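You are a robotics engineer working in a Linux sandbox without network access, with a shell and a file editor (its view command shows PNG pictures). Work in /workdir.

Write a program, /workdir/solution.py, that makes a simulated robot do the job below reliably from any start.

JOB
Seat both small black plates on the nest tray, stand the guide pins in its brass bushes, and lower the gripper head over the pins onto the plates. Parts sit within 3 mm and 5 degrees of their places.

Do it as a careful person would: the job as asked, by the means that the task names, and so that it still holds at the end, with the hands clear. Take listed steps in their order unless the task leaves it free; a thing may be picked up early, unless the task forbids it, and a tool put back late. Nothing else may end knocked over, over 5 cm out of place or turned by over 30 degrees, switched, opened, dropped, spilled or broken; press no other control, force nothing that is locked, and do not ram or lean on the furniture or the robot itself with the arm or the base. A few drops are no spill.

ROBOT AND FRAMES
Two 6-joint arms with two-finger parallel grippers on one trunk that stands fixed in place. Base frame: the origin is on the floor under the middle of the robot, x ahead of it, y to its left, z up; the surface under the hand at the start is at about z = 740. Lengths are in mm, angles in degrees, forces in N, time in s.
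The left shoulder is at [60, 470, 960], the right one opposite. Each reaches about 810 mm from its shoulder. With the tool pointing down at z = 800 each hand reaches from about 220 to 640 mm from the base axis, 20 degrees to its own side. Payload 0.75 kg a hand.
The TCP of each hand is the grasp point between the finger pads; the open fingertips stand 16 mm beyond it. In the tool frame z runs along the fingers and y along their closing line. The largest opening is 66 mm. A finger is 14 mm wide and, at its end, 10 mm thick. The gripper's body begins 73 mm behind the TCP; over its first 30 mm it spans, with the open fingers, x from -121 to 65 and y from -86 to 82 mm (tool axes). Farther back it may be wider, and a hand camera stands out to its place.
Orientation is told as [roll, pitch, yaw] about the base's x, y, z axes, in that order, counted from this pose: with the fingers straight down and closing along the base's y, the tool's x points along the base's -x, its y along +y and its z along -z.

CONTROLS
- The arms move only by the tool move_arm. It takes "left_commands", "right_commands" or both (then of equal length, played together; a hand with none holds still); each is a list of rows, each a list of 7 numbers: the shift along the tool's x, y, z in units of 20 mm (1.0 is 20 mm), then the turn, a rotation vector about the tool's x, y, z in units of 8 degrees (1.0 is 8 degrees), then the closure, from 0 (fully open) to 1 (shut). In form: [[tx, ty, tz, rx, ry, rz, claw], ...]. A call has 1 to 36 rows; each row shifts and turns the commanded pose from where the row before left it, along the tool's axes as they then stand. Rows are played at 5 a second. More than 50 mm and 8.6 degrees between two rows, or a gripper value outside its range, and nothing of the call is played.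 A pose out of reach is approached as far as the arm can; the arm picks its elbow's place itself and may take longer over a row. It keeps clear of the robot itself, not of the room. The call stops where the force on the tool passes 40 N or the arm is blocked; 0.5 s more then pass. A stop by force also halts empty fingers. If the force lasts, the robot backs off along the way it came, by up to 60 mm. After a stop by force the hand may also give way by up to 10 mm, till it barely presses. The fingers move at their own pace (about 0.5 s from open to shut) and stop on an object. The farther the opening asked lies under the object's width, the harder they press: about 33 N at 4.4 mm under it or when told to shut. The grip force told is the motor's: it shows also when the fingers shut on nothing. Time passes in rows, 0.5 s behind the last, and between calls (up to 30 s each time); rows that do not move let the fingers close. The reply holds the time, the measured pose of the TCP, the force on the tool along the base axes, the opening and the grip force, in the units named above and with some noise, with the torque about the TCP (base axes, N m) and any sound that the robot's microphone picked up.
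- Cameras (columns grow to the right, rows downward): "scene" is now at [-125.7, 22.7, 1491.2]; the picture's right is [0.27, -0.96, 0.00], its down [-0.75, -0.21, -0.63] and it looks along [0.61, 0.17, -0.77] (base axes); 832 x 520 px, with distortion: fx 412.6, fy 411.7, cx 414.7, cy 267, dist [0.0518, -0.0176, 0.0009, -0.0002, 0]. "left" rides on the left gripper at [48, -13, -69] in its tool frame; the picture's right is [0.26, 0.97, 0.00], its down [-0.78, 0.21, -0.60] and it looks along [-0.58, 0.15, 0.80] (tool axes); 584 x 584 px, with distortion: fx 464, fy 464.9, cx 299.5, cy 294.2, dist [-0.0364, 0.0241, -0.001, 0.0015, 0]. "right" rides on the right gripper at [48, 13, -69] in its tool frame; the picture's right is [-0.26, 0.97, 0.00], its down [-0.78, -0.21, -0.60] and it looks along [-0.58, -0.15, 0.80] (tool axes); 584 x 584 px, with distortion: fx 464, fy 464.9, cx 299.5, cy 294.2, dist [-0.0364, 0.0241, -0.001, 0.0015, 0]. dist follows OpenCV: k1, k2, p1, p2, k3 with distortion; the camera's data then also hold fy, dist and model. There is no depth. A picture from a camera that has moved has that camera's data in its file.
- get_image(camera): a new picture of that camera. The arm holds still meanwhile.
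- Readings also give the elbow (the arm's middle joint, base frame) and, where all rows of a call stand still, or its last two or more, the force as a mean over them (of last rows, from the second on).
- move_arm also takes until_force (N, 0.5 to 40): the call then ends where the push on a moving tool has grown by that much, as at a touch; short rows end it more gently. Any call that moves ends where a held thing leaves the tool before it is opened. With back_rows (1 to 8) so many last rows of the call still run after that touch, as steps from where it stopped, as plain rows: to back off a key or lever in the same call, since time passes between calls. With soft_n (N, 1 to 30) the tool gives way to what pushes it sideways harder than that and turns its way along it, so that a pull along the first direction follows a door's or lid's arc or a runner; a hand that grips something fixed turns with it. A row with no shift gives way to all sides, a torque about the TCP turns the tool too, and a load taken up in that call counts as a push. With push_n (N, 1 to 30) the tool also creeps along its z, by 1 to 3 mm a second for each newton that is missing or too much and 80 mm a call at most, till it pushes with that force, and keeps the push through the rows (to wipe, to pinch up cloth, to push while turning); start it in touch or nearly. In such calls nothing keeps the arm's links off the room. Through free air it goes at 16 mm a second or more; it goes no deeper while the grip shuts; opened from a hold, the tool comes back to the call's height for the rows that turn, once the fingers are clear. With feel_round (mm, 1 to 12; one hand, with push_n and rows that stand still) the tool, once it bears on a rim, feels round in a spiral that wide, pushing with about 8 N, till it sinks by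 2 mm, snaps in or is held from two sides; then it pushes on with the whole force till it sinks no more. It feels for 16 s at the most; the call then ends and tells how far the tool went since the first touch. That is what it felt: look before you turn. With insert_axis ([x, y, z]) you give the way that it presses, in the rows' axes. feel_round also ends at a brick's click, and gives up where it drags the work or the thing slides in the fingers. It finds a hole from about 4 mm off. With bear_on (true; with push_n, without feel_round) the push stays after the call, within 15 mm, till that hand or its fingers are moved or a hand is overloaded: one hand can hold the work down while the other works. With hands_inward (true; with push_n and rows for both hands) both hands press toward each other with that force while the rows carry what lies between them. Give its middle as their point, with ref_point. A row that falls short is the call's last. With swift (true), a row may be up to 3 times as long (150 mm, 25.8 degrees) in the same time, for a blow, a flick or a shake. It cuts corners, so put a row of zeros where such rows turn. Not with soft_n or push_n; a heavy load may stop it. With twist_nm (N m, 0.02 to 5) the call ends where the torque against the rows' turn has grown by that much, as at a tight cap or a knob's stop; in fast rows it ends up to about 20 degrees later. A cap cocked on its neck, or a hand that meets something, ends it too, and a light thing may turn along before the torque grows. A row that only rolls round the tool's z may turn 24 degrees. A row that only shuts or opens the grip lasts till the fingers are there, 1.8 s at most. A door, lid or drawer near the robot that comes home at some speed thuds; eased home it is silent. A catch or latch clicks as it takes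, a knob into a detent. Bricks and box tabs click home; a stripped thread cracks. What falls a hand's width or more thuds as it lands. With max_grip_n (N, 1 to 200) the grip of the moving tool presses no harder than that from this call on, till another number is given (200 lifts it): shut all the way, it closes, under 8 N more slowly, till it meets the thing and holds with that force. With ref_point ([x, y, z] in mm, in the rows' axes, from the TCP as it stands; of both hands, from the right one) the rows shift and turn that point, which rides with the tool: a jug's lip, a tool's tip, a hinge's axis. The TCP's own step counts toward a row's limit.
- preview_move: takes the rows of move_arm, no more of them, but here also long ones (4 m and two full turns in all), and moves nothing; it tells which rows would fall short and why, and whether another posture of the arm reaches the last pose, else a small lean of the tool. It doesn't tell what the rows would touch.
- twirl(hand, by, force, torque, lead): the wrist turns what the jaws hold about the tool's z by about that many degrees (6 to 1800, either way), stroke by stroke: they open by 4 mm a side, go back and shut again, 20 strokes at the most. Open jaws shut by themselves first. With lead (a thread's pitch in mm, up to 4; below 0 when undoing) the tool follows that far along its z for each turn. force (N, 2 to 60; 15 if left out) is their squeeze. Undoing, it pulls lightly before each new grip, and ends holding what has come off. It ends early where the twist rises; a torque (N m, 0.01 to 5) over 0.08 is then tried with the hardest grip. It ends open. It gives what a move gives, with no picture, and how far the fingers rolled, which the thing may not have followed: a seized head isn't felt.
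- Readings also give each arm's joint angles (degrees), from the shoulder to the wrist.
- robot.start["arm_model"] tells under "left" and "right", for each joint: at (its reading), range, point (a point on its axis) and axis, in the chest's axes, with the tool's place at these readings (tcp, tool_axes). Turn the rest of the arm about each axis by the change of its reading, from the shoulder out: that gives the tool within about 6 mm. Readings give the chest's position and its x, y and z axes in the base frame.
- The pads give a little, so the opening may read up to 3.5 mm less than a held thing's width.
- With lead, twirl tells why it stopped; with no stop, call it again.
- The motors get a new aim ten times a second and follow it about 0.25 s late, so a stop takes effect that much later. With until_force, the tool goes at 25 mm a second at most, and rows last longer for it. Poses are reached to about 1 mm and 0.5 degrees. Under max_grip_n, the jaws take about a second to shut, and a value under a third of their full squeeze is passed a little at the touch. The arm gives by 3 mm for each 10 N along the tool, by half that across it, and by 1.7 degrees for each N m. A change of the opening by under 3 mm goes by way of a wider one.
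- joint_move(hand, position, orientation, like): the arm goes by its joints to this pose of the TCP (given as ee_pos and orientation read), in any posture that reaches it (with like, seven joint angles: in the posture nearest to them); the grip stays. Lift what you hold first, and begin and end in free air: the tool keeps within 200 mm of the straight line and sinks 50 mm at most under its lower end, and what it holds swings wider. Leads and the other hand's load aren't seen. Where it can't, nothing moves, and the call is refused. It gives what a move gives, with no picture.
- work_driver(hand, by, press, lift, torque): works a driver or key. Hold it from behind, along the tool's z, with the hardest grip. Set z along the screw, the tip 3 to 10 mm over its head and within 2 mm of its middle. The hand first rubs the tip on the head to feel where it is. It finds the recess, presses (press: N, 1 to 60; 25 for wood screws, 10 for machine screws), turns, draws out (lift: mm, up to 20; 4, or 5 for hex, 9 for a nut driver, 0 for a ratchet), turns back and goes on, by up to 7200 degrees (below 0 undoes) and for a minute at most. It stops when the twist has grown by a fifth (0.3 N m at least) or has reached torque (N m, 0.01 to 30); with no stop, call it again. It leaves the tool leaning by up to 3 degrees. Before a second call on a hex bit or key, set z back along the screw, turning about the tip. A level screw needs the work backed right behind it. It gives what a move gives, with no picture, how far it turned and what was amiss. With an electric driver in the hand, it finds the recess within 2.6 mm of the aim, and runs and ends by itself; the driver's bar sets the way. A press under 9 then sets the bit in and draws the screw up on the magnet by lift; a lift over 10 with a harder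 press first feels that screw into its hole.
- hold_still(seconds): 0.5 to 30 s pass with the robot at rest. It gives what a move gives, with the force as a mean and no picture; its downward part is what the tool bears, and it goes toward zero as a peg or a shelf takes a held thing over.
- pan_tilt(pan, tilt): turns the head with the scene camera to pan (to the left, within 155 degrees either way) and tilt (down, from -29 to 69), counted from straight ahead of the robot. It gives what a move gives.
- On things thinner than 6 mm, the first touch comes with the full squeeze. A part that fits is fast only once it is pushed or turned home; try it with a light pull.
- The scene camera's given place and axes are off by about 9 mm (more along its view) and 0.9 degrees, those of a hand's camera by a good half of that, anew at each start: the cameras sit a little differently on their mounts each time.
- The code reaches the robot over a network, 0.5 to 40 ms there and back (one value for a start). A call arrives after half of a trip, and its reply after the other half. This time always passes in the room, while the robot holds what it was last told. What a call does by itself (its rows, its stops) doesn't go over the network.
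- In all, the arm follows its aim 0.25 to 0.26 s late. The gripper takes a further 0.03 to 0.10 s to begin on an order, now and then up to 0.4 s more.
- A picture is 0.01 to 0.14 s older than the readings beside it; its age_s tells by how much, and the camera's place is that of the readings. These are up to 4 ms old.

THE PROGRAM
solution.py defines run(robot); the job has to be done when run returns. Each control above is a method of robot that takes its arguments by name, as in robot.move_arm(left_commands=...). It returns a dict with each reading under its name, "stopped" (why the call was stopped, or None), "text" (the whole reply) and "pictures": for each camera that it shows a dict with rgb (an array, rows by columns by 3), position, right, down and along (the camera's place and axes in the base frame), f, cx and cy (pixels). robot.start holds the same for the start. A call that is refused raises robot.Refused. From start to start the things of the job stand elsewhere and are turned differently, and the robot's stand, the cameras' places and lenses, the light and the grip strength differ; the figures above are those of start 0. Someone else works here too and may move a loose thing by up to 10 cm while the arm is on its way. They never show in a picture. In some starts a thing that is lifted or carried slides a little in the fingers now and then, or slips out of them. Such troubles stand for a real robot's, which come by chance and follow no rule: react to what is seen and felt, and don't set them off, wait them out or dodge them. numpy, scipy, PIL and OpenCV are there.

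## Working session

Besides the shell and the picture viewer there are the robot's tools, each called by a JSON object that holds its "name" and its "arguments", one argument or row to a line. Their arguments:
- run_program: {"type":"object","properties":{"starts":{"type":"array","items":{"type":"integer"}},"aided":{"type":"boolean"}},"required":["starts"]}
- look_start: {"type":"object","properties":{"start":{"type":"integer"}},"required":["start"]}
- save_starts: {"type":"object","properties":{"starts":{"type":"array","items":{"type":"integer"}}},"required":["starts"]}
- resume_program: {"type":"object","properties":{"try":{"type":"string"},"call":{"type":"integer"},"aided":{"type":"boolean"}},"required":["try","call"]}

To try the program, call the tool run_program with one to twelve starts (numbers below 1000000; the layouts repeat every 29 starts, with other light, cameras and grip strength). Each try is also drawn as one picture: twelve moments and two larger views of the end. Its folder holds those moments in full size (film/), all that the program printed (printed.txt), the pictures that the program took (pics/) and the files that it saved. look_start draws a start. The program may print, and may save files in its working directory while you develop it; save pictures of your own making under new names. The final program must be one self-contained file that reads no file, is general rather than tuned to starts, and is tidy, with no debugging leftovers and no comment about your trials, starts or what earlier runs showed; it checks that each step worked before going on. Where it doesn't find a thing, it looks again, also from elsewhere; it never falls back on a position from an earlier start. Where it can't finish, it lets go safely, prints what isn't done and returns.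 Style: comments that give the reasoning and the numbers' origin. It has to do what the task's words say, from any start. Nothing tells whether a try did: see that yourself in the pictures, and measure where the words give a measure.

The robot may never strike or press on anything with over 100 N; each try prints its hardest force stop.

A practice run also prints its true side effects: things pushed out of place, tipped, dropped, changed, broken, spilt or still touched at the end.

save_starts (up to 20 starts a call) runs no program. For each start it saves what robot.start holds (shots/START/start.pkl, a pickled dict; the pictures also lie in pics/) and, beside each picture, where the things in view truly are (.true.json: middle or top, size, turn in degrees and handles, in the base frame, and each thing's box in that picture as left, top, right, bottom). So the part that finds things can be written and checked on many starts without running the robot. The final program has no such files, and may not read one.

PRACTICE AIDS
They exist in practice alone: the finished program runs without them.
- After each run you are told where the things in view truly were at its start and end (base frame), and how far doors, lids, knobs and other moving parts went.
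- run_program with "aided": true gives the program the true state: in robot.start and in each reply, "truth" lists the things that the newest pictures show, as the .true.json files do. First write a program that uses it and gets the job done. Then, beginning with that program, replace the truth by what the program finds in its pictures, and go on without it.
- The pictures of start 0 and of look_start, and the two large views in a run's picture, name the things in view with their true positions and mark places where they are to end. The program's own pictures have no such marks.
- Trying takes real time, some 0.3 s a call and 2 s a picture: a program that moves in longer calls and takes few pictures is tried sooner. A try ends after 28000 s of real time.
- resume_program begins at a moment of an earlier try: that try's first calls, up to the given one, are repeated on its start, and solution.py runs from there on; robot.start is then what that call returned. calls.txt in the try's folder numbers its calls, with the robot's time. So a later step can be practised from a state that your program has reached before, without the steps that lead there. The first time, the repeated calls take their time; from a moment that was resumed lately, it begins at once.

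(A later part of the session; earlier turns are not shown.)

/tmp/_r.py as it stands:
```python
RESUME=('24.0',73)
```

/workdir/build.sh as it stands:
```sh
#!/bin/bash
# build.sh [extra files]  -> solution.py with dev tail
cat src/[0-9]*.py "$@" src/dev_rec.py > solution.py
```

```bash
cd /workdir && cat src/35_plan.py
```

```text
# ---------------------------------------------------------------- choosing a grip, a hand and a way

LIFT = 45.0  # how far a thing goes straight up: out of its hole, and over its neighbours
REGRIP = 6.0  # what it counts, beside the costs of grips and stances, to put a thing down and take it anew


class Grip:
    """A way to hold a shape: the tool's pose in its frame, the width between the pads, and a cost.

    A rough grip only serves to fetch a thing that no good one can reach.
    """

    def __init__(self, shape, T, width, cost=0.0, rough=False):
        self.shape, self.pose, self.width, self.cost, self.rough = shape, T, width, cost, rough
        points = carry(inverse(T), shape.cloud)
        between = (np.abs(points[:, :2]) < (20, 45)).all(1)
        self.overlap = FINGERTIP + 5 - points[between, 2].min(initial=FINGERTIP)  # back so far, the tips are clear of it
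        self.approach = self.overlap + 35  # and from here the hand has a last look

    def fits(self):
        hand = np.vstack([HAND_POINTS, finger_points(self.width + 8)])
        return all(self.shape.distance(carry(self.pose @ shift(0, 0, -back), hand)) > 1.5 for back in (0, 10, 20, 30))


def tips_at(point, axes, depth=0.0):
    """The tool's pose with the middle of the fingertips at point, or by depth past it."""
    return shift(point) @ axes @ shift(0, 0, depth - FINGERTIP)


def tips_down_to(along, height, lean, skew=0):
    """The same for a hand that leans along x, with the pads' lower corner at a height."""
    tilt = np.radians(lean)
    return tips_at((along + PAD * np.tan(tilt), 0, height + PAD * abs(np.sin(tilt))), tool_axes(skew, lean))


def askew(width, skew):
    """The opening that it takes to hold something of this width at an angle."""
    return width / np.cos(np.radians(skew)) + 2 * PAD * abs(np.tan(np.radians(skew)))


def plate_grips():
    """Across the plate, down to its underside, or past that where there is room.

    Far off the hand has to lean the way that the arm points, and so may have to take a plate askew.
    """
    for lean, along, height in itertools.product((0, 12, 24, 34, 43, -12, -24, -33, -40), range(-32, 33, 16), (0.5, -4, 2.5)):
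        yield Grip(PLATE, tips_down_to(along, height, lean), 46, (lean / 25) ** 2 + (along / 20) ** 2 + max(height + 1, 0) ** 2 / 8)
    for lean, along, skew in itertools.product((24, 34, 43, -33, -40), range(-32, 33, 8), (-24, -16, -8, 8, 16, 24)):
        cost = 4 + (lean / 25) ** 2 + (along / 20) ** 2 + (skew / 8) ** 2
        yield Grip(PLATE, tips_down_to(along, 0.5, lean, skew), askew(46, skew), cost, True)


def pin_grips():
    """From above and deep, which holds it in line. Only a pin that lies is taken at a slant by the very tips."""
    for lean, height in itertools.product((0, 12, 24, 36, -12, -24, -36), (48, 62, 76)):
        yield Grip(PIN, tips_at((0, 0, height), tool_axes(0, lean), 14), 12, (lean / 25) ** 2 + (height - 48) / 14)
    for lean in (50, 60, 70, 90, -50, -60, -70, -90):
        yield Grip(PIN, tips_at((0, 0, 52), tool_axes(0, lean), 1), 12, 3 + (lean / 40) ** 2)


def head_grips():
    """By its block: across the beam or, as is needed to stand it up when it lies on its side, along the beam.

    Far off it is taken by its knob, from any side. If it lies there, the hand leans along the beam and
    takes it from knob to beam, above the hoses, or at worst by a bush.
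    """
    for lean in (0, 12, 24, 34, 44, -12, -24, -34, -44):
        yield Grip(HEAD, tips_at((0, 0, GRIP_Z), tool_axes(0, lean), 12), 40, (lean / 25) ** 2)
    for lean in (0, 15, 30, 45, 52, 60, 75, 90, -15, -30, -45, -52, -60, -75, -90):
        yield Grip(HEAD, tips_at((0, 0, GRIP_Z + 7), tool_axes(90, lean), 10), 44, 1 + (lean / 40) ** 2)
    for lean in (105, 120, 130, -105, -120, -130):
        yield Grip(HEAD, tips_at((0, 0, GRIP_Z + 7), tool_axes(90, lean), 2), 44, (lean / 45) ** 2, True)
    for spin, lean in itertools.product(range(0, 180, 20), (20, 30, 40, -20, -30, -40)):
        yield Grip(HEAD, turn(0, 0, spin) @ tips_down_to(-3 * np.sign(lean), 82, lean), 34, 12 + (lean / 30) ** 2, True)
    for side, lean in itertools.product((turn(90, 0, 0), turn(-90, 0, 0)), (0, 15, 30, 38, 45, 50, -15, -30, -38, -45)):
        yield Grip(HEAD, shift(0, 0, 62.4) @ side @ tips_down_to(0, 3, lean), 57, 3 + (lean / 30) ** 2, True)
        for skew in (-24, -16, -8, 0, 8, 16, 24):
            T = shift(0, 0, 43.8) @ side @ tips_down_to(-(BUSH_Y - 5) * np.sign(lean or 1), -11, lean, skew)
            yield Grip(HEAD, T, askew(20, skew), 25 + (lean / 30) ** 2 + (skew / 12) ** 2, True)


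GRIPS = {shape: list(filter(Grip.fits, grips))
         for shape, grips in ((PLATE, plate_grips()), (PIN, pin_grips()), (HEAD, head_grips()))}
# The turns that leave a shape as it is.
SYMMETRIES = {PLATE: [turn(0, 0, 0), turn(0, 0, 180)], HEAD: [turn(0, 0, 0), turn(0, 0, 180)],
              PIN: [end @ turn(0, 0, spin) for end in (np.eye(4), shift(0, 0, PIN_LENGTH) @ turn(180, 0, 0))
                    for spin in range(0, 360, 15)]}
# Room beside each finger, and beside that to the next thing, with what each pair costs.
FINGER_ROOM = [(8, 6, 0.0), (6, 4, 0.5), (4.5, 2, 1.5), (3.5, 0, 4.0)]


class Stance:
    """An arm that holds a thing at one pose in one grip, as it is picked up or put down."""

    def __init__(self, arm, grip, T, opening, cost):
        self.arm, self.grip, self.pose, self.opening, self.cost = arm, grip, T, opening, cost


def stance(arm, grip, T, relief):
    """The stance, if the hand can come in along its fingers and go straight up from there; else None."""
    tool = T @ grip.pose
    if tool[2, 2] > -0.3:
        return None
    path = []
    for back, up in ((0, 0), (grip.approach, 0), (0, LIFT), (0, 1.5 * LIFT)):
        path.append(arm.solve(pose(tool[:3, :3], tool[:3, 3] - back * tool[:3, 2] + up * UP)))
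        if path[-1] is None or np.abs(path[-1] - path[0]).max() > 50:
            return None
    for beside, margin, cost in FINGER_ROOM:
        opening = min(grip.width + 2 * beside, OPENING)
        if relief.clearance(carry(tool, finger_points(opening)), margin) > -1:  # the tips may brush what it lies on
            break
    else:
        return None
    body = min(relief.clearance(arm_points(arm, q, HAND_POINTS), 8) for q in path[:2])
    # A stretched arm is less exact, a straight wrist has to swing round, and no joint should be near its end.
    least, most = np.min(path, 0), np.abs(path).max(0)
    strain = [(45 - least[2]) / 10, (35 - least[4]) / 10, (most[1] - 64) / 3, (most[5] - 145) / 15, (most[3] - 50) / 30,
              (20 - body) / 12, (arm.moment(path[0], WEIGHTS[grip.shape]) - 1.1) / 0.08]
    return Stance(arm, grip, T, opening, cost + np.sum(np.maximum(strain, 0) ** 2)) if body > 5 else None


def stances(T, relief, holds):
    """For each hold (an arm and a grip) that works on a thing at T, its best stance."""
    best = {}
    for arm, grip in holds:
        options = [stance(arm, grip, T @ same, relief) for same in SYMMETRIES[grip.shape]]
        if any(options):
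            best[arm, grip] = min(filter(None, options), key=lambda option: option.cost)
    return best


class Plan:
    """The cheapest way to bring a shape to a goal, with new grips on the way where no one grip serves both ends."""

    def __init__(self, shape, goal, arms, others, tray):
        self.shape, self.goal, self.others, self.tray = shape, goal, others, tray
        self.relief = Relief(others, furniture(tray))
        self.holds = list(itertools.product(arms, GRIPS[shape]))
        self.direct = True  # whether the thing may go straight to the goal

    def free_spots(self):
        """Poses where the thing can be left: on the bench, or a plate also across the tray's bosses or the rest's ribs."""
        props = Relief([thing for thing in self.others if self.shape is PLATE and thing.shape in (TRAY, REST)])
        rests = {PLATE: [resting(PLATE, 4)], PIN: [resting(PIN, 6, 0, 90)],
                 HEAD: [resting(HEAD, 45.4), resting(HEAD, 20, 90), resting(HEAD, 20, -90)]}[self.shape]
        for x, y, yaw, rest in itertools.product(range(-32, 300, 32), range(-256, 161, 32), range(0, 180, 30), rests):
            T = shift(*self.tray.pose[:2, 3] + (x, y), 0) @ turn(0, 0, yaw) @ rest
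            rim, points = carry(T, self.shape.points), carry(T, self.shape.cloud)
            ground = props.under(rim, 0)
            borne = rim[ground > ground.max() - 0.5] - carry(T, self.shape.middle)
            firm = ground.max() == TABLE or all((borne @ about_z(a)[:, 0]).max() > 13 for a in np.arange(0, 6.3, 0.2))
            points[:, 2] = ground.max() + np.maximum(points[:, 2] - TABLE - 10, 0)  # what overhangs does so by 10 mm
            if firm and points[:, 0].min() > self.tray.pose[0, 3] - 85 and self.relief.clearance(points, 10) > -0.5:
                yield shift(0, 0, ground.max() - TABLE) @ T

    def spots(self):
        """The free spots, cheapest first, each after what it costs to get from there to the goal."""
        holds = [hold for hold in self.holds if not hold[1].rough][::3 if self.shape is PLATE else 1]  # enough to judge by
        onward = {hold: put.cost for hold, put in stances(self.goal, self.relief, holds).items()}
        tables = [(T, stances(T, self.relief, holds)) for T in self.free_spots()]
        for _ in range(2):
            costs = [REGRIP + gap(T, self.goal)[0] / 300
                     + min((hold[1].cost + pick.cost + onward.get(hold, np.inf) for hold, pick in table.items()), default=np.inf)
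                     for T, table in tables]
            for cost, (_, table) in zip(costs, tables):
                for hold, put in table.items():
                    onward[hold] = min(onward.get(hold, np.inf), put.cost + cost)
        return sorted(((cost, T) for cost, (T, _) in zip(costs, tables) if cost < np.inf), key=lambda spot: spot[0])

    def put(self, hold, limit=np.inf, regrip=True, drops=(0,)):
        """The best stance to put the thing down in, with the cost of all that follows; None if none is under limit.

        Where the fingertips would meet the bench first, it may be let go from a small height.
        """
        best = stances(self.goal, self.relief, [hold]).get(hold) if self.direct and not hold[1].rough else None
        if best:
            best.final, limit = True, min(limit, best.cost)
        for (cost, T), drop in itertools.product(self.spots if regrip and limit > REGRIP + 1 else (), drops):
            if cost >= limit:
                break
            put = stances(shift(drop * UP) @ T, self.relief, [hold]).get(hold)
            if put and put.cost + cost + drop / 2 < limit:
                best, limit = put, put.cost + cost + drop / 2
                best.final, best.cost, best.pose = False, limit, shift(-drop * UP) @ put.pose
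        return best if best and best.cost <= limit else None

    def pick(self, T, regrip=True):
        """The cost of the whole way from the pose T, and the stance to pick the thing up in."""
        picks = sorted(stances(T, self.relief, self.holds).values(), key=lambda pick: pick.grip.cost + pick.cost)
        least, best = np.inf, None
        for further in (False, True) if regrip else (False,):
            for pick in picks:
                cost = pick.grip.cost + pick.cost
                put = self.put((pick.arm, pick.grip), least - cost, further) if cost < least else None
                if put:
                    least, best = cost + put.cost, pick
        return least, best
```

```bash
cd /workdir && cat src/40_cell.py
```

```text
# ---------------------------------------------------------------- looking, and calibrating on the tray

# Out to the sides, where an idle arm is out of the other's way and of the scene camera's.
PARKED = {"left": shift(330, 520, 1020) @ tool_axes(10), "right": shift(330, -520, 1020) @ tool_axes(-10)}
# Things may have been moved unseen, so an empty hand travels above the tallest of them, a standing pin.
HEADROOM = 120.0
# The tray is seen from these sides: azimuth from the arm's own, lean, distance.
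TRAY_VIEWS = [(-140, -30, 300), (-35, -5, 210), (0, 20, 250), (35, 10, 420), (70, -20, 330), (140, -35, 360)]
# From the tray's middle: spots whose views overlap on the mat behind and to the right of it.
SURVEY_SPOTS = {"left": [(130, 50), (300, 40), (280, -60), (150, -140), (30, -200)],
                "right": [(230, -140), (230, -260), (110, -300), (0, -280)]}
WORK_AREA = np.array([(-90, -460, -4), (440, 220, 96)])
COUNTS = {HEAD: 1, PLATE: 2, CASE: 2, BLOCK: 1, REST: 1, STAND: 1, PIN: 2}
# The share of its edges that a thing shows at least where it truly is. A pin mirrors what is round it.
FAIR_SCORE = {PLATE: 0.7, PIN: 0.45, HEAD: 0.62, **{shape: 0.65 for shape in (CASE, BLOCK, REST, STAND)}}


class Cell:
    """The robot, and what it knows of the bench."""

    def __init__(self, robot):
        self.robot = robot
        self.arms = {side: Arm(robot, side) for side in SHOULDER}
        self.tray, self.things = None, []

    def relief(self, without=None):
        return Relief(self.others(without), furniture(self.tray))

    def nearest_arm(self, spot):
        return self.arms["left" if spot[1] > 0 else "right"]

    def picture(self, arm):
        arm.rest()
        view = View(self.robot.get_image(camera=arm.side)["pictures"][arm.side], np.eye(4))
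        view.arm, view.reading, view.width = arm, arm.reading, arm.width
        return self.aim(view)

    @staticmethod
    def aim(view):
        """Give a hand's view its camera pose and finger mask from the arm's present calibration."""
        view.camera = view.arm.eye(view.reading)
        view.uncover()
        for finger in fingers(view.width)[0].solids:
            view.cover(carry(inverse(view.arm.mount), finger.corners))
        return view

    def travel(self, arm, goal):
        """Move a hand to a pose by a free way. A load is carried low, so that it can't fall far."""
        for other in self.arms.values():
            if other is not arm and gap(other.tool, PARKED[other.side])[0] > 80 and goal is not PARKED[arm.side]:
                self.travel(other, PARKED[other.side])
        end, relief, floor = arm.solve(goal, slack=8), self.relief(), 0 if arm.load else HEADROOM
        way = end is not None and (route(arm, arm.q, end, relief, floor, SURE_MOMENT)
                                   or route(arm, arm.q, end, relief, floor, MOST_MOMENT))
        if not way:
            raise Mishap("the %s arm finds no free way" % arm.side)
        for q in way:
            if not arm.swing(q):
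                raise Mishap("the %s arm was stopped on its way: %s" % (arm.side, arm.reply["stopped"]))

    def viewpoint(self, arm, target, distance, azimuth, lean):
        """The free tool pose nearest to these wishes that shows target clear of the fingers."""
        relief, cloud = self.relief(), np.vstack([HAND_POINTS, finger_points(OPENING)])
        sight = carry(pose(arm.mount[:3, :3]), unit(np.array([0, -0.22, 1])))
        azimuth += heading(target - SHOULDER[arm.side])
        wishes = itertools.product(range(-180, 180, 10), range(-45, 46, 5), (1, 1.2, 1.5, 1.9))
        for spin, tilt, far in sorted(wishes, key=lambda w: 0.3 * abs(w[0]) + abs(w[1] - lean) + 100 * w[2]):
            axes = tool_axes(azimuth + spin, tilt)
            T = shift(target - carry(axes, arm.mount[:3, 3] + sight * distance * far)) @ axes
            q = arm.solve(T)
            if q is not None and abs(q[3]) < 60 and q[2] > 32 and relief.clearance(arm_points(arm, q, cloud), 24, HEADROOM) > 25:
                return T
        return None

    def look(self, arm, target, distance, azimuth=0.0, lean=-10.0):
        """A list with the hand's view of target; empty if it can't be seen from anywhere."""
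        T = self.viewpoint(arm, np.array(target, float), distance, azimuth, lean)
        if T is None:
            return []
        self.travel(arm, T)
        return [self.picture(arm)]

    def find_tray(self):
        """Find the tray roughly with the scene camera, which is up to 3 cm off on the bench."""
        for pan, tilt in ((3, 50), (20, 55), (-15, 55), (10, 42)):
            self.robot.pan_tilt(pan=pan, tilt=tilt)
            shot = self.robot.get_image(camera="scene")["pictures"]["scene"]
            axes = Rotation.from_matrix(np.array([shot["right"], shot["down"], shot["along"]]).T).as_matrix()
            view = View(shot, pose(axes, shot["position"]))
            edges = EdgeMap([view], (220, -300, TABLE - 12), (620, 400, TABLE + 52))
            guesses = edges.search(TRAY, [shift(0, 0, TABLE + dz) for dz in (-16, 0, 16)], 5, yaws=(-90, 90))
            best = max((refine(guess, [view], (4, 2.5), (15, 15, 15, 2, 2, 5)) for guess in guesses),
                       key=lambda thing: thing.score)
            if best.score > 0.55:
                eye, middle = view.camera[:3, 3], best.middle
                place = eye + (middle - eye) * (TABLE + TRAY.middle[2] - eye[2]) / (middle[2] - eye[2])
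                self.tray = Thing(TRAY, shift(*place[:2], TABLE) @ turn(0, 0, heading(best.pose[:3, 0])))
                return
        raise GiveUp("the nest tray was not found")

    def sight_tray(self, view):
        """The camera's pose in the tray's frame, and its covariance; None if the tray doesn't show well."""
        middle, yaw = self.tray.middle, heading(self.tray.pose[:3, 0])
        edges = EdgeMap([view], middle - (70, 70, 45), middle + (70, 70, 65))
        guesses = edges.search(TRAY, [shift(0, 0, TABLE + dz) for dz in range(-40, 41, 8)], 3, (yaw - 10, yaw + 12))
        fits = [refine(guess, [view], (12, 6, 3, 2), (20, 20, 20, 5, 5, 5)) for guess in guesses]
        best = max(fits, key=lambda thing: thing.score, default=None)
        if best is None or best.score < 0.7 or best.support < 150:
            return None
        _, covariance = fit(TRAY, [view], lambda x: [inverse(view.camera @ nudge(x)) @ best.pose],
                            (20, 20, 20, 5, 5, 5), (2,))
        return inverse(best.pose) @ view.camera, covariance

    def sight_fingers(self, arm, views):
        """The camera's mount as the open fingers show it, and its covariance."""
        bare = [copy.copy(view) for view in views]
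        for view in bare:
            view.uncover()
        shape = fingers(np.mean([view.width for view in views]))[1]
        x, covariance = fit(shape, bare, lambda x: [inverse(arm.mount @ nudge(x))] * len(bare),
                            (4, 4, 4, 0.5, 0.5, 0.5), (20, 10, 5, 2.5))
        return arm.mount @ nudge(x), covariance

    def adjust(self, sightings, mounts):
        """Solve for the arms' errors and the tray's pose, which lies flat on the bench."""
        spread = np.r_[20, 20, 0.3, 0.02, 0.02, 2, Linkage.ERRORS, Linkage.ERRORS]
        noise = np.diag([0.4, 0.4, 0.4, 0.08, 0.08, 0.08]) ** 2  # readings come in tenths of a degree
        level = shift(*self.tray.pose[:2, 3], TABLE) @ turn(0, 0, heading(self.tray.pose[:3, 0]))

        def weighed(seen, covariance, expected):
            miss = np.linalg.solve(np.linalg.cholesky(covariance + noise), numbers(inverse(seen) @ expected))
            return miss / (1 + miss @ miss / 25) ** 0.35  # a sighting that is far out counts little

        def misses(x):
            self.tray = Thing(TRAY, level @ nudge(x[:6]))
            for arm, errors in zip(self.arms.values(), x[6:].reshape(2, -1)):
                arm.tune(errors)
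            return np.concatenate(
                [weighed(self.tray.pose @ camera, covariance, arm.eye(reading))
                 for arm, reading, camera, covariance in sightings]
                + [weighed(*mounts[arm], arm.mount) for arm in mounts] + [x / spread])

        guess = np.concatenate([np.zeros(6)] + [arm.errors for arm in self.arms.values()])
        misses(least_squares(misses, guess, x_scale=spread, ftol=1e-4).x)

    def calibrate(self):
        """See the tray from several sides with each hand. Returns the views."""
        views, sightings, mounts = [], [], {}
        for arm in self.arms.values():
            own, seen = [], 0
            for attempt, (azimuth, lean, distance) in enumerate(TRAY_VIEWS * 2):
                if attempt >= len(TRAY_VIEWS) and seen >= 5:
                    break
                for view in self.look(arm, self.tray.middle, distance, azimuth + 20 * (attempt // 6), lean):
                    own.append(view)
                    sighting = self.sight_tray(view)
                    if sighting:
                        seen += 1
                        sightings.append((arm, view.reading, *sighting))
                        self.adjust(sightings, mounts)
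            if seen < 3:
                raise GiveUp("the %s hand's camera doesn't see the tray well enough" % arm.side)
            mounts[arm] = self.sight_fingers(arm, own)
            self.adjust(sightings, mounts)
            views += own + self.overlook(arm)
        return [self.aim(view) for view in views]

    def overlook(self, arm, azimuth=0.0):
        """Views of the work area on the arm's side.

        The camera looks ahead of the fingers, so far spots are seen steeply only with the hand turned round.
        """
        views = []
        for i, spot in enumerate(SURVEY_SPOTS[arm.side]):
            target = self.tray.pose[:3, 3] + (*spot, 0)
            far = np.linalg.norm((target - SHOULDER[arm.side])[:2]) > 560
            views += self.look(arm, target, 370, azimuth + (-1) ** i * (150 if far else 25), -35 if far else -15)
        return views

    def of(self, shape):
        return [thing for thing in self.things if thing.shape is shape]

    def others(self, thing):
        return [other for other in self.things + [self.tray] if other is not thing]

    def survey(self, views):
        """Bring the list of things up to date: check the known ones in these views, and seek the rest."""
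        for thing in list(self.things):
            best = showing(thing, views)
            if best:
                there = refine(thing, best, (3, 2), (1, 1, 1, 0.7, 0.7, 1), self.others(thing))
                near = refine(thing, best, (8, 4, 2), (3, 3, 2, 2, 2, 3), self.others(thing))
                note('  check', thing.shape.name, there.score, near.score, near.support, numbers(inverse(thing.pose) @ near.pose))  # DEV
                if near.support > 40 and max(there.score, near.score) < FAIR_SCORE[thing.shape] - 0.1:
                    self.things.remove(thing)
                elif near.support > 40 and near.score > there.score + 0.15:
                    thing.pose = grounded(near).pose
        edges = EdgeMap(views, *(self.tray.pose[:3, 3] + WORK_AREA))
        for thing in self.others(None):
            edges.erase(thing)
        for rests in (RESTS, ODD_RESTS):
            for shape in [shape for shape in COUNTS if shape in rests]:
                while len(self.of(shape)) < COUNTS[shape]:
                    found = self.find_at_home(shape, views) or find(shape, rests[shape], edges, views, self.others(None))
                    if found is None:
                        break
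                    note('  found', shape.name, found.score, found.middle, numbers(found.pose)[3:], truth(shape.name, found.middle))  # DEV
                    self.things.append(grounded(found))
                    edges.erase(found)

    def find_at_home(self, shape, views):
        """A part not yet known that is in its place on the tray, or a pin in the block; else None."""
        homes = [self.tray.pose @ place for place in PLACES.get(shape, ())]
        homes += [block.pose @ shift(x, 0, PIN_FLOOR) for block in self.of(BLOCK) for x in (-PIN_X, PIN_X) if shape is PIN]
        for home in homes:
            part = Thing(shape, home)
            if showing(part, views) and all(np.linalg.norm(part.middle - known.middle) > 15 for known in self.of(shape)):
                part = refine(part, showing(part, views), (4, 2), (1, 1, 1, 1, 1, 1), self.others(None))
                note('  home?', shape.name, part.score, part.support, part.middle)  # DEV
                if part.score > FAIR_SCORE[shape]:
                    return part
        return None

    def missing(self):
        return [shape.name for shape in PLACES if len(self.of(shape)) < COUNTS[shape]]

    def search(self, views):
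        """Survey these views, and as long as a part is missing look the whole bench over from new sides."""
        self.survey(views)
        for azimuth in (0, 60, -60):
            if self.missing():
                for arm in self.arms.values():
                    views = views + self.look(arm, self.tray.middle, 380, azimuth) + self.overlook(arm, azimuth + 15)
                self.survey(views)

    def look_round(self, arm, spot):
        """Find out anew what lies round a spot on the bench."""
        spot = (*spot[:2], TABLE + 20)
        self.search([view for azimuth, lean in ((-35, -15), (35, -15), (150, -30))
                     for view in self.look(arm, spot, 340, azimuth, lean)])
```

```bash
cd /workdir && cat src/50_job.py src/dev_rec.py
```

```text
# ---------------------------------------------------------------- picking up and putting down

# How far over its place a part is lined up: just clear of the boss, the bush or the pins' tops.
# The head has 3 mm of play on the pins, so it is lined up once more before it lands.
ENTRY = {PLATE: (7.0,), PIN: (25.0,), HEAD: (42.0, 6.0)}
# How much higher it arrives, since it may have slid down in the fingers on the way.
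SPARE = {PLATE: 12.0, PIN: 25.0, HEAD: 22.0}
# How far it may be from its place when it is let go, and how far afterwards: sideways, in height and in tilt.
# A plate that isn't over its boss rides 1 mm high or more; a pin or the head that has entered slides on by itself.
ENTERED = {PLATE: (1.3, 0.7), PIN: (3.5, 8.0), HEAD: (2.0, 4.0)}
SEATED = {PLATE: (1.6, 1.2, 1.2), PIN: (2.8, 5.0, 3.5), HEAD: (2.4, 2.5, 2.0)}
# How far round a part that has landed on a rim feels for its place.
FEEL = {PLATE: 4.0, PIN: 9.0, HEAD: 5.0}
TOUCH = 10.0  # N: over what friction puts into the force reading during a short move
MOST_STEPS = 60  # the job takes ten without troubles


def sits(thing, goal):
    """Whether a part is in the place goal, whichever way round."""
    sideways, height, tilt = SEATED[thing.shape]
    off = thing.middle - carry(goal, thing.shape.middle)
    axis = 2 if thing.shape is PIN else 0
    return (np.linalg.norm(off[:2]) < sideways and abs(off[2]) < height and abs(thing.pose[2, 2]) > np.cos(np.radians(tilt))
            and abs(thing.pose[:3, axis] @ goal[:3, axis]) > np.cos(np.radians(4)))


def squared(T):
    """A thing's pose in the tool frame, turned about the TCP till it lies flat against the pads."""
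    across = max([*T[:3, :3].T, *-T[:3, :3].T], key=lambda axis: axis[1])
    return turn(unit(np.cross(across, (0, 1, 0))) * angle(across, np.array([0, 1, 0]))) @ T


class Job(Cell):
    """Brings the parts to their places."""

    def __init__(self, robot):
        super().__init__(robot)
        self.busy, self.plan, self.stuck = self.arms["left"], None, 0

    def goals(self, shape):
        return [self.tray.pose @ place for place in PLACES[shape]]

    def placed(self, thing):
        return any(sits(thing, goal) for goal in self.goals(thing.shape))

    def vacant(self, shape):
        return [goal for goal in self.goals(shape) if not any(sits(thing, goal) for thing in self.of(shape))]

    def in_the_way(self, thing, T):
        """A part that would lie on the thing, or in it, at the pose T; else None."""
        points = carry(T, thing.shape.cloud)
        for other in [other for shape in PLACES for other in self.of(shape) if other is not thing]:
            if not self.placed(other):
                top = Relief([other]).under(points, 0)
                if (top > np.maximum(points[:, 2].max() + 3, TABLE + 1)).any() or (
                        T is not thing.pose and (top > np.maximum(points[:, 2] + 3, TABLE + 1)).any()):
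                    return other
            elif other.shape is HEAD and np.linalg.norm(points.mean(0) - self.tray.middle) < 110:
                return other
        return None

    def choose(self, shape):
        """The next thing to take for this step of the job, and the stance for it. Sets the plan."""
        loose, goals = [thing for thing in self.of(shape) if not self.placed(thing)], self.vacant(shape)
        if not loose:
            raise GiveUp("a %s can't be found" % shape.name)
        snap(self)  # DEV
        plans = {(thing, i): Plan(shape, goal, self.arms.values(), self.others(thing), self.tray)
                 for thing in loose for i, goal in enumerate(goals)}
        blocked = {(thing, i): self.in_the_way(thing, thing.pose) or self.in_the_way(thing, goals[i]) for thing, i in plans}
        costs = {move: min(plan.pick(move[0].pose, regrip=False)[0], 3 * REGRIP) for move, plan in plans.items()}

        def urgency(move):
            """Pair things and places for the least cost in all. The harder goes first, while the tray is free to regrip on."""
            rest = sum(cost for other, cost in costs.items() if other[0] is not move[0] and other[1] != move[1])
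            return round(costs[move] + rest, 3), -costs[move]

        for thing, i in sorted([move for move in plans if not blocked[move]], key=urgency):
            self.plan = plans[thing, i]
            cost, pick = self.plan.pick(thing.pose)
            note('PLAN', shape.name, i, cost, pick and (pick.arm.side, round(pick.grip.width), round(angle((pick.pose @ pick.grip.pose)[:3, 2], -UP)), pick.opening))  # DEV
            if pick:
                return thing, pick
        for thing in filter(None, blocked.values()):
            self.plan = Plan(thing.shape, self.goals(thing.shape)[0], self.arms.values(), self.others(thing), self.tray)
            self.plan.direct = False
            pick = self.plan.pick(thing.pose)[1]
            note('CLEAR', thing.shape.name, bool(pick))  # DEV
            if pick:
                return thing, pick
        for thing in loose:  # it may have been seen wrongly, so seek it anew
            self.things.remove(thing)
            self.look_round(self.nearest_arm(thing.middle), thing.middle)
        self.stuck += 1
        raise (GiveUp if self.stuck > 2 else Mishap)("no hand can bring the %s to its place" % shape.name)

    def sight(self, arm, thing, T):
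        """The thing as the hand sees it near the pose T. That also makes up for the arm's error in this posture."""
        view = self.picture(arm)
        seen = refine(Thing(thing.shape, T), [view], (16, 8, 4, 2), (3, 3, 1.5, 1.5, 1.5, 3), self.others(thing))
        keep('hover', view, [seen]); note('hover', thing.shape.name, seen.score, seen.support, 'moved', seen.middle - carry(T, thing.shape.middle), truth(thing.shape.name, seen.middle))  # DEV
        if seen.score < FAIR_SCORE[thing.shape]:
            raise Mishap("the %s is no longer where it was" % thing.shape.name)
        return seen

    def pick(self, thing, stance):
        """Take a thing up, unless it turns out to lie otherwise than the stance was made for."""
        arm, grip, shape = stance.arm, stance.grip, thing.shape
        self.busy = arm
        arm.open(stance.opening)
        self.travel(arm, stance.pose @ grip.pose @ shift(0, 0, -grip.approach))
        seen = self.sight(arm, thing, stance.pose)
        tool = seen.pose @ grip.pose
        if gap(tool, stance.pose @ grip.pose)[0] > 6:
            thing.pose = grounded(seen).pose
            return
        near = tool @ shift(0, 0, -grip.overlap)
        arm.line(near)
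        arm.settle(near, tolerance=1.2, tries=4)
        free = arm.line(tool, step=5, until_force=TOUCH)
        if free and (arm.tool[2, 3] > tool[2, 3] + 1 or np.linalg.norm(arm.miss(arm.q, tool, (0, 0, 0))) > 1.5):
            arm.correct(tool, (0, 0, 0), until_force=TOUCH)
        note('down', arm.miss(arm.q, tool, (0, 0, 0)) / MISS_WEIGHTS, arm.force)  # DEV
        try:
            seen = self.sight(arm, thing, seen.pose)  # someone may have moved it meanwhile
            off = arm.tool[:3, 3] - (seen.pose @ grip.pose)[:3, 3]
            if np.linalg.norm(off) < 7 and off[2] < 3.5:
                arm.open(0)
            note('shut', arm.width, off, arm.force)  # DEV
            if not grip.width - (12 if grip.rough else 4) < arm.width < grip.width + 2.5 or arm.width < 5:
                raise Mishap("the fingers didn't get hold of the %s" % shape.name)
        except Mishap:
            arm.open(stance.opening)
            arm.withdraw(grip.approach)
            raise
        self.things.remove(thing)
        arm.load, arm.holding = Thing(shape, inverse(arm.tool) @ seen.pose), arm.width
        arm.load.pose[1, 3] -= (arm.load.pose @ grip.pose)[1, 3]  # the pads have brought it to their middle
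        arm.lift(arm.tool[2, 3] + LIFT)

    def check_load(self, arm):
        """Measure how the load lies in the fingers, as it may have slid. Returns the view."""
        view = self.picture(arm)
        if arm.lost():
            raise Mishap("the %s slipped out of the fingers" % arm.load.shape.name)
        own = view.at(arm.mount)
        own.uncover()
        hand, shape = [Thing(fingers(arm.width)[0], np.eye(4))], arm.load.shape

        # A pin's edges are too faint to overrule the pose that it was gripped in, so only slight changes are followed.
        def fitted(T):
            spread = (2, 0.5, 3, 1, 2, 1) if shape is PIN else (4, 0.8, 4, 1.5, 5, 1.5)
            return refine(Thing(shape, T), [own], (24, 12, 6, 3), spread, hand)

        seen = fitted(arm.load.pose)
        first = seen.score  # DEV
        if seen.score < (0.4 if shape is PIN else max(arm.load.score - 0.06, FAIR_SCORE[shape] + 0.1)):
            down = unit(arm.tool[2, :3] * (-1, 0, -1))
            guesses = [shift(slide * down) @ shift(0, 0, 8) @ turn(0, tilt, 0) @ shift(0, 0, -8) @ T
                       for T in (arm.load.pose, squared(arm.load.pose)) for tilt in (0, 10, -10, 22, -22, 36, -36)
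                       for slide in ((0, 6) if shape is PLATE else (0, 8, 16, 26, 38))]
            best = max(map(fitted, guesses), key=lambda thing: thing.score)
            seen = best if best.score > seen.score + 0.04 else seen
        keep('held', own, [seen]); note('held', first, seen.score, seen.support, 'w', arm.width, numbers(seen.pose @ inverse(arm.load.pose)), carry(arm.tool, seen.middle), truth(seen.shape.name, carry(arm.tool, seen.middle)))  # DEV
        arm.load = seen
        return view

    def deliver(self, arm):
        """Carry the load to its goal or to a spot for a new grip, as it now lies in the fingers."""
        self.check_load(arm)
        shape = arm.load.shape
        rough = arm.load.score < FAIR_SCORE[shape] or shape is not PIN and gap(arm.load.pose, squared(arm.load.pose))[1] > 5
        stance = self.plan.put((arm, Grip(shape, inverse(arm.load.pose), arm.width + 2, rough=rough)), drops=(0, 4))
        if stance is None:
            self.set_down(arm)
            raise Mishap("the %s couldn't be brought to its place as it was held" % shape.name)
        note('PUT', stance.final, stance.cost, stance.opening, carry(stance.pose, shape.middle) - self.tray.pose[:3, 3])  # DEV
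        heights = ENTRY[shape] if stance.final else (8.0,)
        above = shift((heights[0] + SPARE[shape]) * UP) @ stance.pose @ stance.grip.pose
        self.travel(arm, above)
        for _ in range(3):
            view = self.check_load(arm)
            if max(gap(arm.load.pose @ stance.grip.pose, np.eye(4))) > 5:
                return
            goal = self.tray_error(view, [Thing(shape, arm.tool @ arm.load.pose)]) @ stance.pose
            if self.lower(arm, goal, heights, stance.final):
                return self.release(arm, stance)
            arm.lift(above[2, 3])
        self.plan.direct = False
        raise Mishap("the %s doesn't go in" % shape.name)

    def tray_error(self, view, also=()):
        """What turns a true pose near the tray into the one at which this view has it."""
        tray = refine(self.tray, [view], (12, 6, 3, 2), (1.5, 1.5, 1.5, 0.3, 0.3, 0.3), self.things + list(also))
        keep('tray', view, [tray, *also]); note('tray', tray.score, tray.support, numbers(inverse(self.tray.pose) @ tray.pose))  # DEV
        return tray.pose @ inverse(self.tray.pose) if tray.score > 0.6 and tray.support > 50 else np.eye(4)

    def lower(self, arm, goal, heights, final):
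        """Let the load down onto a pose, lining it up at these heights. Returns whether it has got there."""
        point = arm.load.pose[:3, 3] if arm.load.shape is not PIN else min(
            carry(arm.load.pose, [(0, 0, 0), (0, 0, PIN_LENGTH)]), key=lambda end: carry(arm.tool, end)[2])
        tool = goal @ inverse(arm.load.pose)
        arm.line(shift(heights[0] * UP) @ tool, step=10)
        for height, then in zip(heights, heights[1:] + (-3.0,)):
            arm.settle(shift(height * UP) @ tool, point)
            note('near', arm.miss(arm.q, tool, point) / MISS_WEIGHTS, arm.force)  # DEV
            for _ in range(3):  # friction too can stop it, so it has landed only when it sinks no further
                arm.line(shift(then * UP) @ tool, step=4, until_force=TOUCH)
                off = carry(arm.tool, point) - carry(tool, point)
                note('down', arm.miss(arm.q, tool, point) / MISS_WEIGHTS, arm.force)  # DEV
                if off[2] < then + 3.5 or height - off[2] < 1 or arm.lost():
                    break
                height = off[2]
            if off[2] > then + 6:
                break
        sideways, height = ENTERED[arm.load.shape] if final else (np.inf, 8.0)
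        if final and off[2] > height and not arm.lost():
            arm.feel(FEEL[arm.load.shape])
            off, sideways = carry(arm.tool, point) - carry(tool, point), sideways + FEEL[arm.load.shape] / 2
            note('FELT', arm.miss(arm.q, tool, point) / MISS_WEIGHTS, arm.force)  # DEV
        return np.linalg.norm(off[:2]) < sideways and off[2] < height

    def release(self, arm, stance):
        """Let go, back away, and see where the thing has come to rest."""
        shape = arm.load.shape
        arm.open(stance.opening)
        arm.load = None
        self.things.append(Thing(shape, stance.pose))
        arm.withdraw(stance.grip.approach)
        view = self.picture(arm)
        thing, view = self.things[-1], view.at(inverse(self.tray_error(view)) @ view.camera)
        seen = refine(thing, [view], (16, 8, 4, 2), (2, 2, 3, 1.5, 1.5, 3), self.others(thing))
        keep('after', view, [seen]); note('after', seen.score, seen.support, seen.middle - thing.middle, 'tilt', angle(seen.pose[:3, 2], stance.pose[:3, 2]), sits(seen, stance.pose), truth(shape.name, seen.middle))  # DEV
        if not (stance.final and sits(seen, stance.pose)):
            thing.pose = grounded(seen).pose
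        if seen.score < FAIR_SCORE[shape]:
            raise Mishap("the %s isn't where it was put" % shape.name)

    def set_down(self, arm):
        """Put the load down just as it is held: on the nearest free part of the bench, or else where it is."""
        relief = self.relief()
        low = shift(0, 0, TABLE - carry(arm.tool, arm.cloud)[:, 2].min()) @ arm.tool
        spots = [shift(*(spot - low[:3, 3])[:2]) @ low for spot in self.tray.middle + lattice((-30, -260, 0), (260, 160, 0), 20)]
        for T in sorted(spots, key=lambda T: gap(T, low)[0]):
            if relief.clearance(carry(T, arm.cloud), 20) > -0.5 and all(arm.solve(shift(z * UP) @ T) is not None for z in (0, 30)):
                self.travel(arm, shift(30 * UP) @ T)
                break
        height = relief.clearance(carry(arm.tool, arm.cloud), 0)
        arm.line(shift(-(height + 4) * UP) @ arm.tool, step=4, until_force=TOUCH)
        arm.open(min(arm.width + 16, OPENING))
        arm.load = None
        arm.withdraw(60)

    def recover(self):
        arm = self.busy
        arm.rest()
        if arm.lost():
            arm.load = None
        if arm.load:
            arm.lift(arm.tool[2, 3] + 20)
        else:
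            spot = arm.tool[:3, 3]
            arm.lift(spot[2] + 20)
            arm.open(OPENING)
            self.look_round(arm, spot)

    def undone(self):
        return [shape for shape in PLACES if self.vacant(shape)]

    def work(self):
        """Do the steps in their order, each time the first that isn't done, till a last look finds all in place."""
        trouble = False
        for _ in range(MOST_STEPS):
            try:
                if trouble:
                    self.recover()
                    trouble = False
                if self.busy.load:
                    self.deliver(self.busy)
                elif self.undone():
                    self.pick(*self.choose(self.undone()[0]))
                else:
                    self.busy.open(OPENING)
                    self.look_round(self.busy, self.tray.middle)
                    if not self.undone():
                        return
            except (Mishap, self.robot.Refused) as mishap:
                print("Trouble: %s." % mishap)
                note('MISHAP', str(mishap))  # DEV
                trouble = True
        raise GiveUp("too much has gone wrong")

    def clear_away(self):
        """Set down what is still held, and take the hands out of the way."""
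        if self.busy.load:
            self.set_down(self.busy)
        for arm in self.arms.values():
            self.travel(arm, PARKED[arm.side])


def run(robot):
    job = Job(robot)
    try:
        for arm in job.arms.values():
            arm.swing(arm.solve(PARKED[arm.side]))
        job.find_tray()
        job.search(job.calibrate())
        job.work()
        print("The plates are seated, the pins stand in the bushes, and the head rests on the plates.")
    except (GiveUp, Mishap, robot.Refused) as reason:
        undone = job.undone() if job.tray else PLACES
        print("Stopped because %s. Not in place: %s." % (reason, ", ".join(shape.name for shape in undone)))
    try:
        if job.tray:
            job.clear_away()
    except (Mishap, robot.Refused) as reason:
        print("The hands aren't parked: %s." % reason)


# ---- DEV ONLY
import pickle as _pickle, time as _time, traceback as _tb
np.set_printoptions(suppress=True,precision=1,linewidth=170)
_R=[None]; _EV=[]; _CELL=[]
_init=Cell.__init__
def _i(s,*a): _init(s,*a); _CELL.append(s)
Cell.__init__=_i
def note(*a):
    with open('log.txt','a') as f: print('[%d]'%(len(_R[0].log)-1 if _R[0] else 0),*[('%.2f'%x if isinstance(x,(float,np.floating)) else x) for x in a],file=f)
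def keep(tag,view,things):
    "remember a view with the things fitted in it"
    _EV.append((tag,len(_R[0].log)-1,view.rgb,view.focal,view.centre,view.clear,view.camera,[(t.shape.name,t.pose) for t in things]))
_SN=[]
def snap(c): _SN.append((len(_R[0].log)-1,c.tray.pose,[(t.shape.name,t.pose) for t in c.things]))
def truth(name,near):
    for n,k,r in _R[0].log[::-1]:
        if 'truth' in r and (n=='get_image'):
            c=[t for t in r['truth'] if name in t['name'] and t['name']!='pin block' and 'centre' in t]
            if not c: return None
            t=min(c,key=lambda t:np.linalg.norm(np.array(t['centre'])-near)); return t['centre'],t['yaw'],t['tilt']
class Rec:
    def __init__(s,robot): s.r=robot; s.start=robot.start; s.Refused=robot.Refused; s.log=[('start',{},robot.start)]
    def __getattr__(s,n):
        def f(**k):
            r=getattr(s.r,n)(**k); s.log.append((n,k,r))
            if r.get('stopped'): note('STOPPED',r['stopped'][11:75])
            return r
        return f
_run=run
def run(robot):
    r=_R[0]=Rec(robot)
    try: _run(r)
    except Exception: note('CRASH',_tb.format_exc()); print('CRASH',_tb.format_exc()[-150:])
    if _CELL and _CELL[0].tray: _pickle.dump((_CELL[0].tray.pose,{s:a.errors for s,a in _CELL[0].arms.items()}),open('cal.pkl','wb'))
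    _pickle.dump(r.log,open('rec.pkl','wb')); _pickle.dump(_EV,open('ev.pkl','wb')); _pickle.dump(_SN,open('snap.pkl','wb'))
    print('calls',len(r.log),'pics',sum(l[0]=='get_image' for l in r.log),'cpu',round(_time.process_time()))
```

```bash
cd /workdir && ./build.sh && python -c "import solution" && cat lib.py | head -80; cat lg.sh; cat ev.py; cat rs.sh
```

```text
import glob,pickle,sys
for _f in sorted(glob.glob('/workdir/src/[0-9]*.py')): exec(compile(open(_f).read(),_f,'exec'))
np.set_printoptions(suppress=True,precision=2,linewidth=190)
def load(n): return pickle.load(open(glob.glob(f'/workdir/runs/{int(n):03d}_*/rec.pkl')[0],'rb'))
def rq(r,h): return np.delete(np.array(r[h+'_joint angles'],float),2)
def grid(T,cols,out='/workdir/v/a.png'):
    H=max(t.shape[0] for t in T);W=max(t.shape[1] for t in T)
    T=[np.pad(t,((0,H-t.shape[0]),(0,W-t.shape[1]),(0,0))) for t in T]
    while len(T)%cols: T.append(T[0]*0)
    cv2.imwrite(out,np.vstack([np.hstack(T[i:i+cols]) for i in range(0,len(T),cols)]))
def pics(n):
    "list of (camera, shot, last reply, truth)"
    out=[];L=load(n);last=L[0][2]
    for name,k,r in L[1:]:
        if name=='get_image': out.append((k['camera'],r['pictures'][k['camera']],last,r.get('truth')))
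        elif 'left_ee_pos' in r: last=r
    return out
def given(shot): return pose(Rotation.from_matrix(np.array([shot['right'],shot['down'],shot['along']]).T).as_matrix(),shot['position'])
def draw(view,things,s=1.5,crop=None,mask=False,others=True):
    im=view.rgb[...,::-1].copy()
    if mask: im[view.clear==0,2]=120
    im=cv2.resize(im,None,fx=s,fy=s,interpolation=cv2.INTER_CUBIC); A=[]
    for t in things:
        P,uv,n,off,cl=view.match(t.shape,inverse(view.camera)@t.pose,2.0,[o for o in things if o is not t] if others else ()); A+=list(uv); off=np.where(cl>0,abs(off),9).min(1)
        for p,o in zip(uv,off): cv2.circle(im,tuple(np.round(((p+.5)*s-.5)*16).astype(int)),int(12+s*3),(0,0,255) if abs(o)<1 else (255,255,0),-1,cv2.LINE_AA,4)
    if crop and len(A):
        a=np.maximum(np.min(A,0)-crop,0)*s;b=(np.max(A,0)+crop)*s; im=im[int(a[1]):int(b[1]),int(a[0]):int(b[0])]
    return im
import os
def rundir(n):
    n=str(n); return glob.glob('/workdir/runs/%03d_start%s'%(int(n.split('.')[0]),n.split('.')[1] if '.' in n else '*'))[0]
def load(n): return pickle.load(open(rundir(n)+'/rec.pkl','rb'))
class Fake:
    def __init__(s,start): s.start=start
def views_of(n,cell):
    V=[]; tr={}
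    for t in load(n)[0][2].get('truth',[]): tr[(t['name'],tuple(t['centre']))]=t
    for cam,shot,r,truth in pics(n):
        for t in truth or []: tr[(t['name'],tuple(t['centre']))]=t
        if cam=='scene': cell.scene=View(shot,given(shot)); continue
        v=View(shot,np.eye(4)); v.arm=cell.arms[cam]; v.reading=rq(r,cam); v.width=r[cam+'_gripper_width']; V.append(cell.aim(v))
    return V,list(tr.values())
def survey(n):
    "cell with the run's calibration, its hand views, truth"
    L=load(n); cell=Cell(Fake(L[0][2])); tp,A=pickle.load(open(rundir(n)+'/cal.pkl','rb')); cell.tray=Thing(TRAY,tp)
    for s,a in cell.arms.items(): a.tune(A[s])
    return (cell,*views_of(n,cell))
def savecal(cell,f='cal.pkl'): pickle.dump((cell.tray.pose,{s:a.errors for s,a in cell.arms.items()}),open(f,'wb'))
SETS=['12.0']+['13.%d'%s for s in(1,9,10,12,13,20,23,24,26)]
SHAPES={s.name:s for s in (TRAY,PLATE,PIN,HEAD,BLOCK,CASE,REST,STAND)}
def state(n,call):
    "job as it was at the last snapshot up to a call"
    L=load(n); job=Job(Fake(L[0][2])); tp,A=pickle.load(open(rundir(n)+'/cal.pkl','rb'))
    for s,a in job.arms.items(): a.tune(A[s])
    c,tp,TH=[s for s in pickle.load(open(rundir(n)+'/snap.pkl','rb')) if s[0]<=call][-1]
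    job.tray=Thing(TRAY,tp); job.things=[Thing(SHAPES[k],T) for k,T in TH]; return job
def note(*a):
    if os.environ.get('V'): print(*a)
def keep(*a): pass
def snap(*a): pass
def truth(*a): pass
def views_between(n,job,a,b):
    L=load(n); V=[]
    for c in range(a,b+1):
        name,k,r=L[c]
        if name=='get_image' and k['camera']!='scene':
            cam=k['camera']; v=View(r['pictures'][cam],np.eye(4)); v.arm=job.arms[cam]; v.reading=rq(L[c-1][2],cam); v.width=L[c-1][2][cam+'_gripper_width']; V.append(job.aim(v))
    return V
#!/bin/bash
# lg.sh run.start [pattern to keep]
d=$(printf "runs/%03d_start%s" ${1%.*} ${1#*.})
if [ -n "$2" ]; then grep -E "$2" $d/log.txt | cut -c1-${W:-170}; else grep -v "check\|home?\|found\|STOPPED\|tray" $d/log.txt | cut -c1-${W:-170}; fi
# ev.py run cols scale idx...  : fitted things drawn into the kept views
from lib import *
SH={s.name:s for s in(TRAY,PLATE,PIN,BLOCK,HEAD,STAND,REST,CASE)}
def events(n):
    out=[]
    for tag,call,rgb,focal,centre,clear,camera,th in pickle.load(open(rundir(n)+'/ev.pkl','rb')):
        v=View.__new__(View); v.rgb,v.focal,v.centre,v.clear,v.camera=rgb,focal,centre,clear,camera; v.size=np.array(rgb.shape[1::-1]); v.smooth=cv2.GaussianBlur(rgb.astype('f4'),(0,0),.7)
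        out.append((tag,call,v,[Thing(SH[a],b) for a,b in th]))
    return out
if __name__=='__main__':
    E=events(sys.argv[1])
    if len(sys.argv)<3: print([(i,e[0],e[1]) for i,e in enumerate(E)]); sys.exit()
    T=[]
    for a in sys.argv[4:]:
        bare=a.endswith('b'); a=a.rstrip('b')
        for tag,call,v,th in ([E[int(a)]] if a[0]!='c' else [e for e in E if e[1]==int(a[1:])][-1:]):
            im=draw(v,[] if bare else th,float(sys.argv[3])); cv2.putText(im,'%s %d'%(tag,call),(3,14),0,.5,(0,255,255),1); T.append(im)
    grid(T,int(sys.argv[2]))
#!/bin/bash
# rs.sh run.start call [extra.py] : build solution that resumes from a snapshot
echo "RESUME=('$1',$2)" > /tmp/_r.py; shift; shift
./build.sh /tmp/_r.py resume_tail.py "$@"
```

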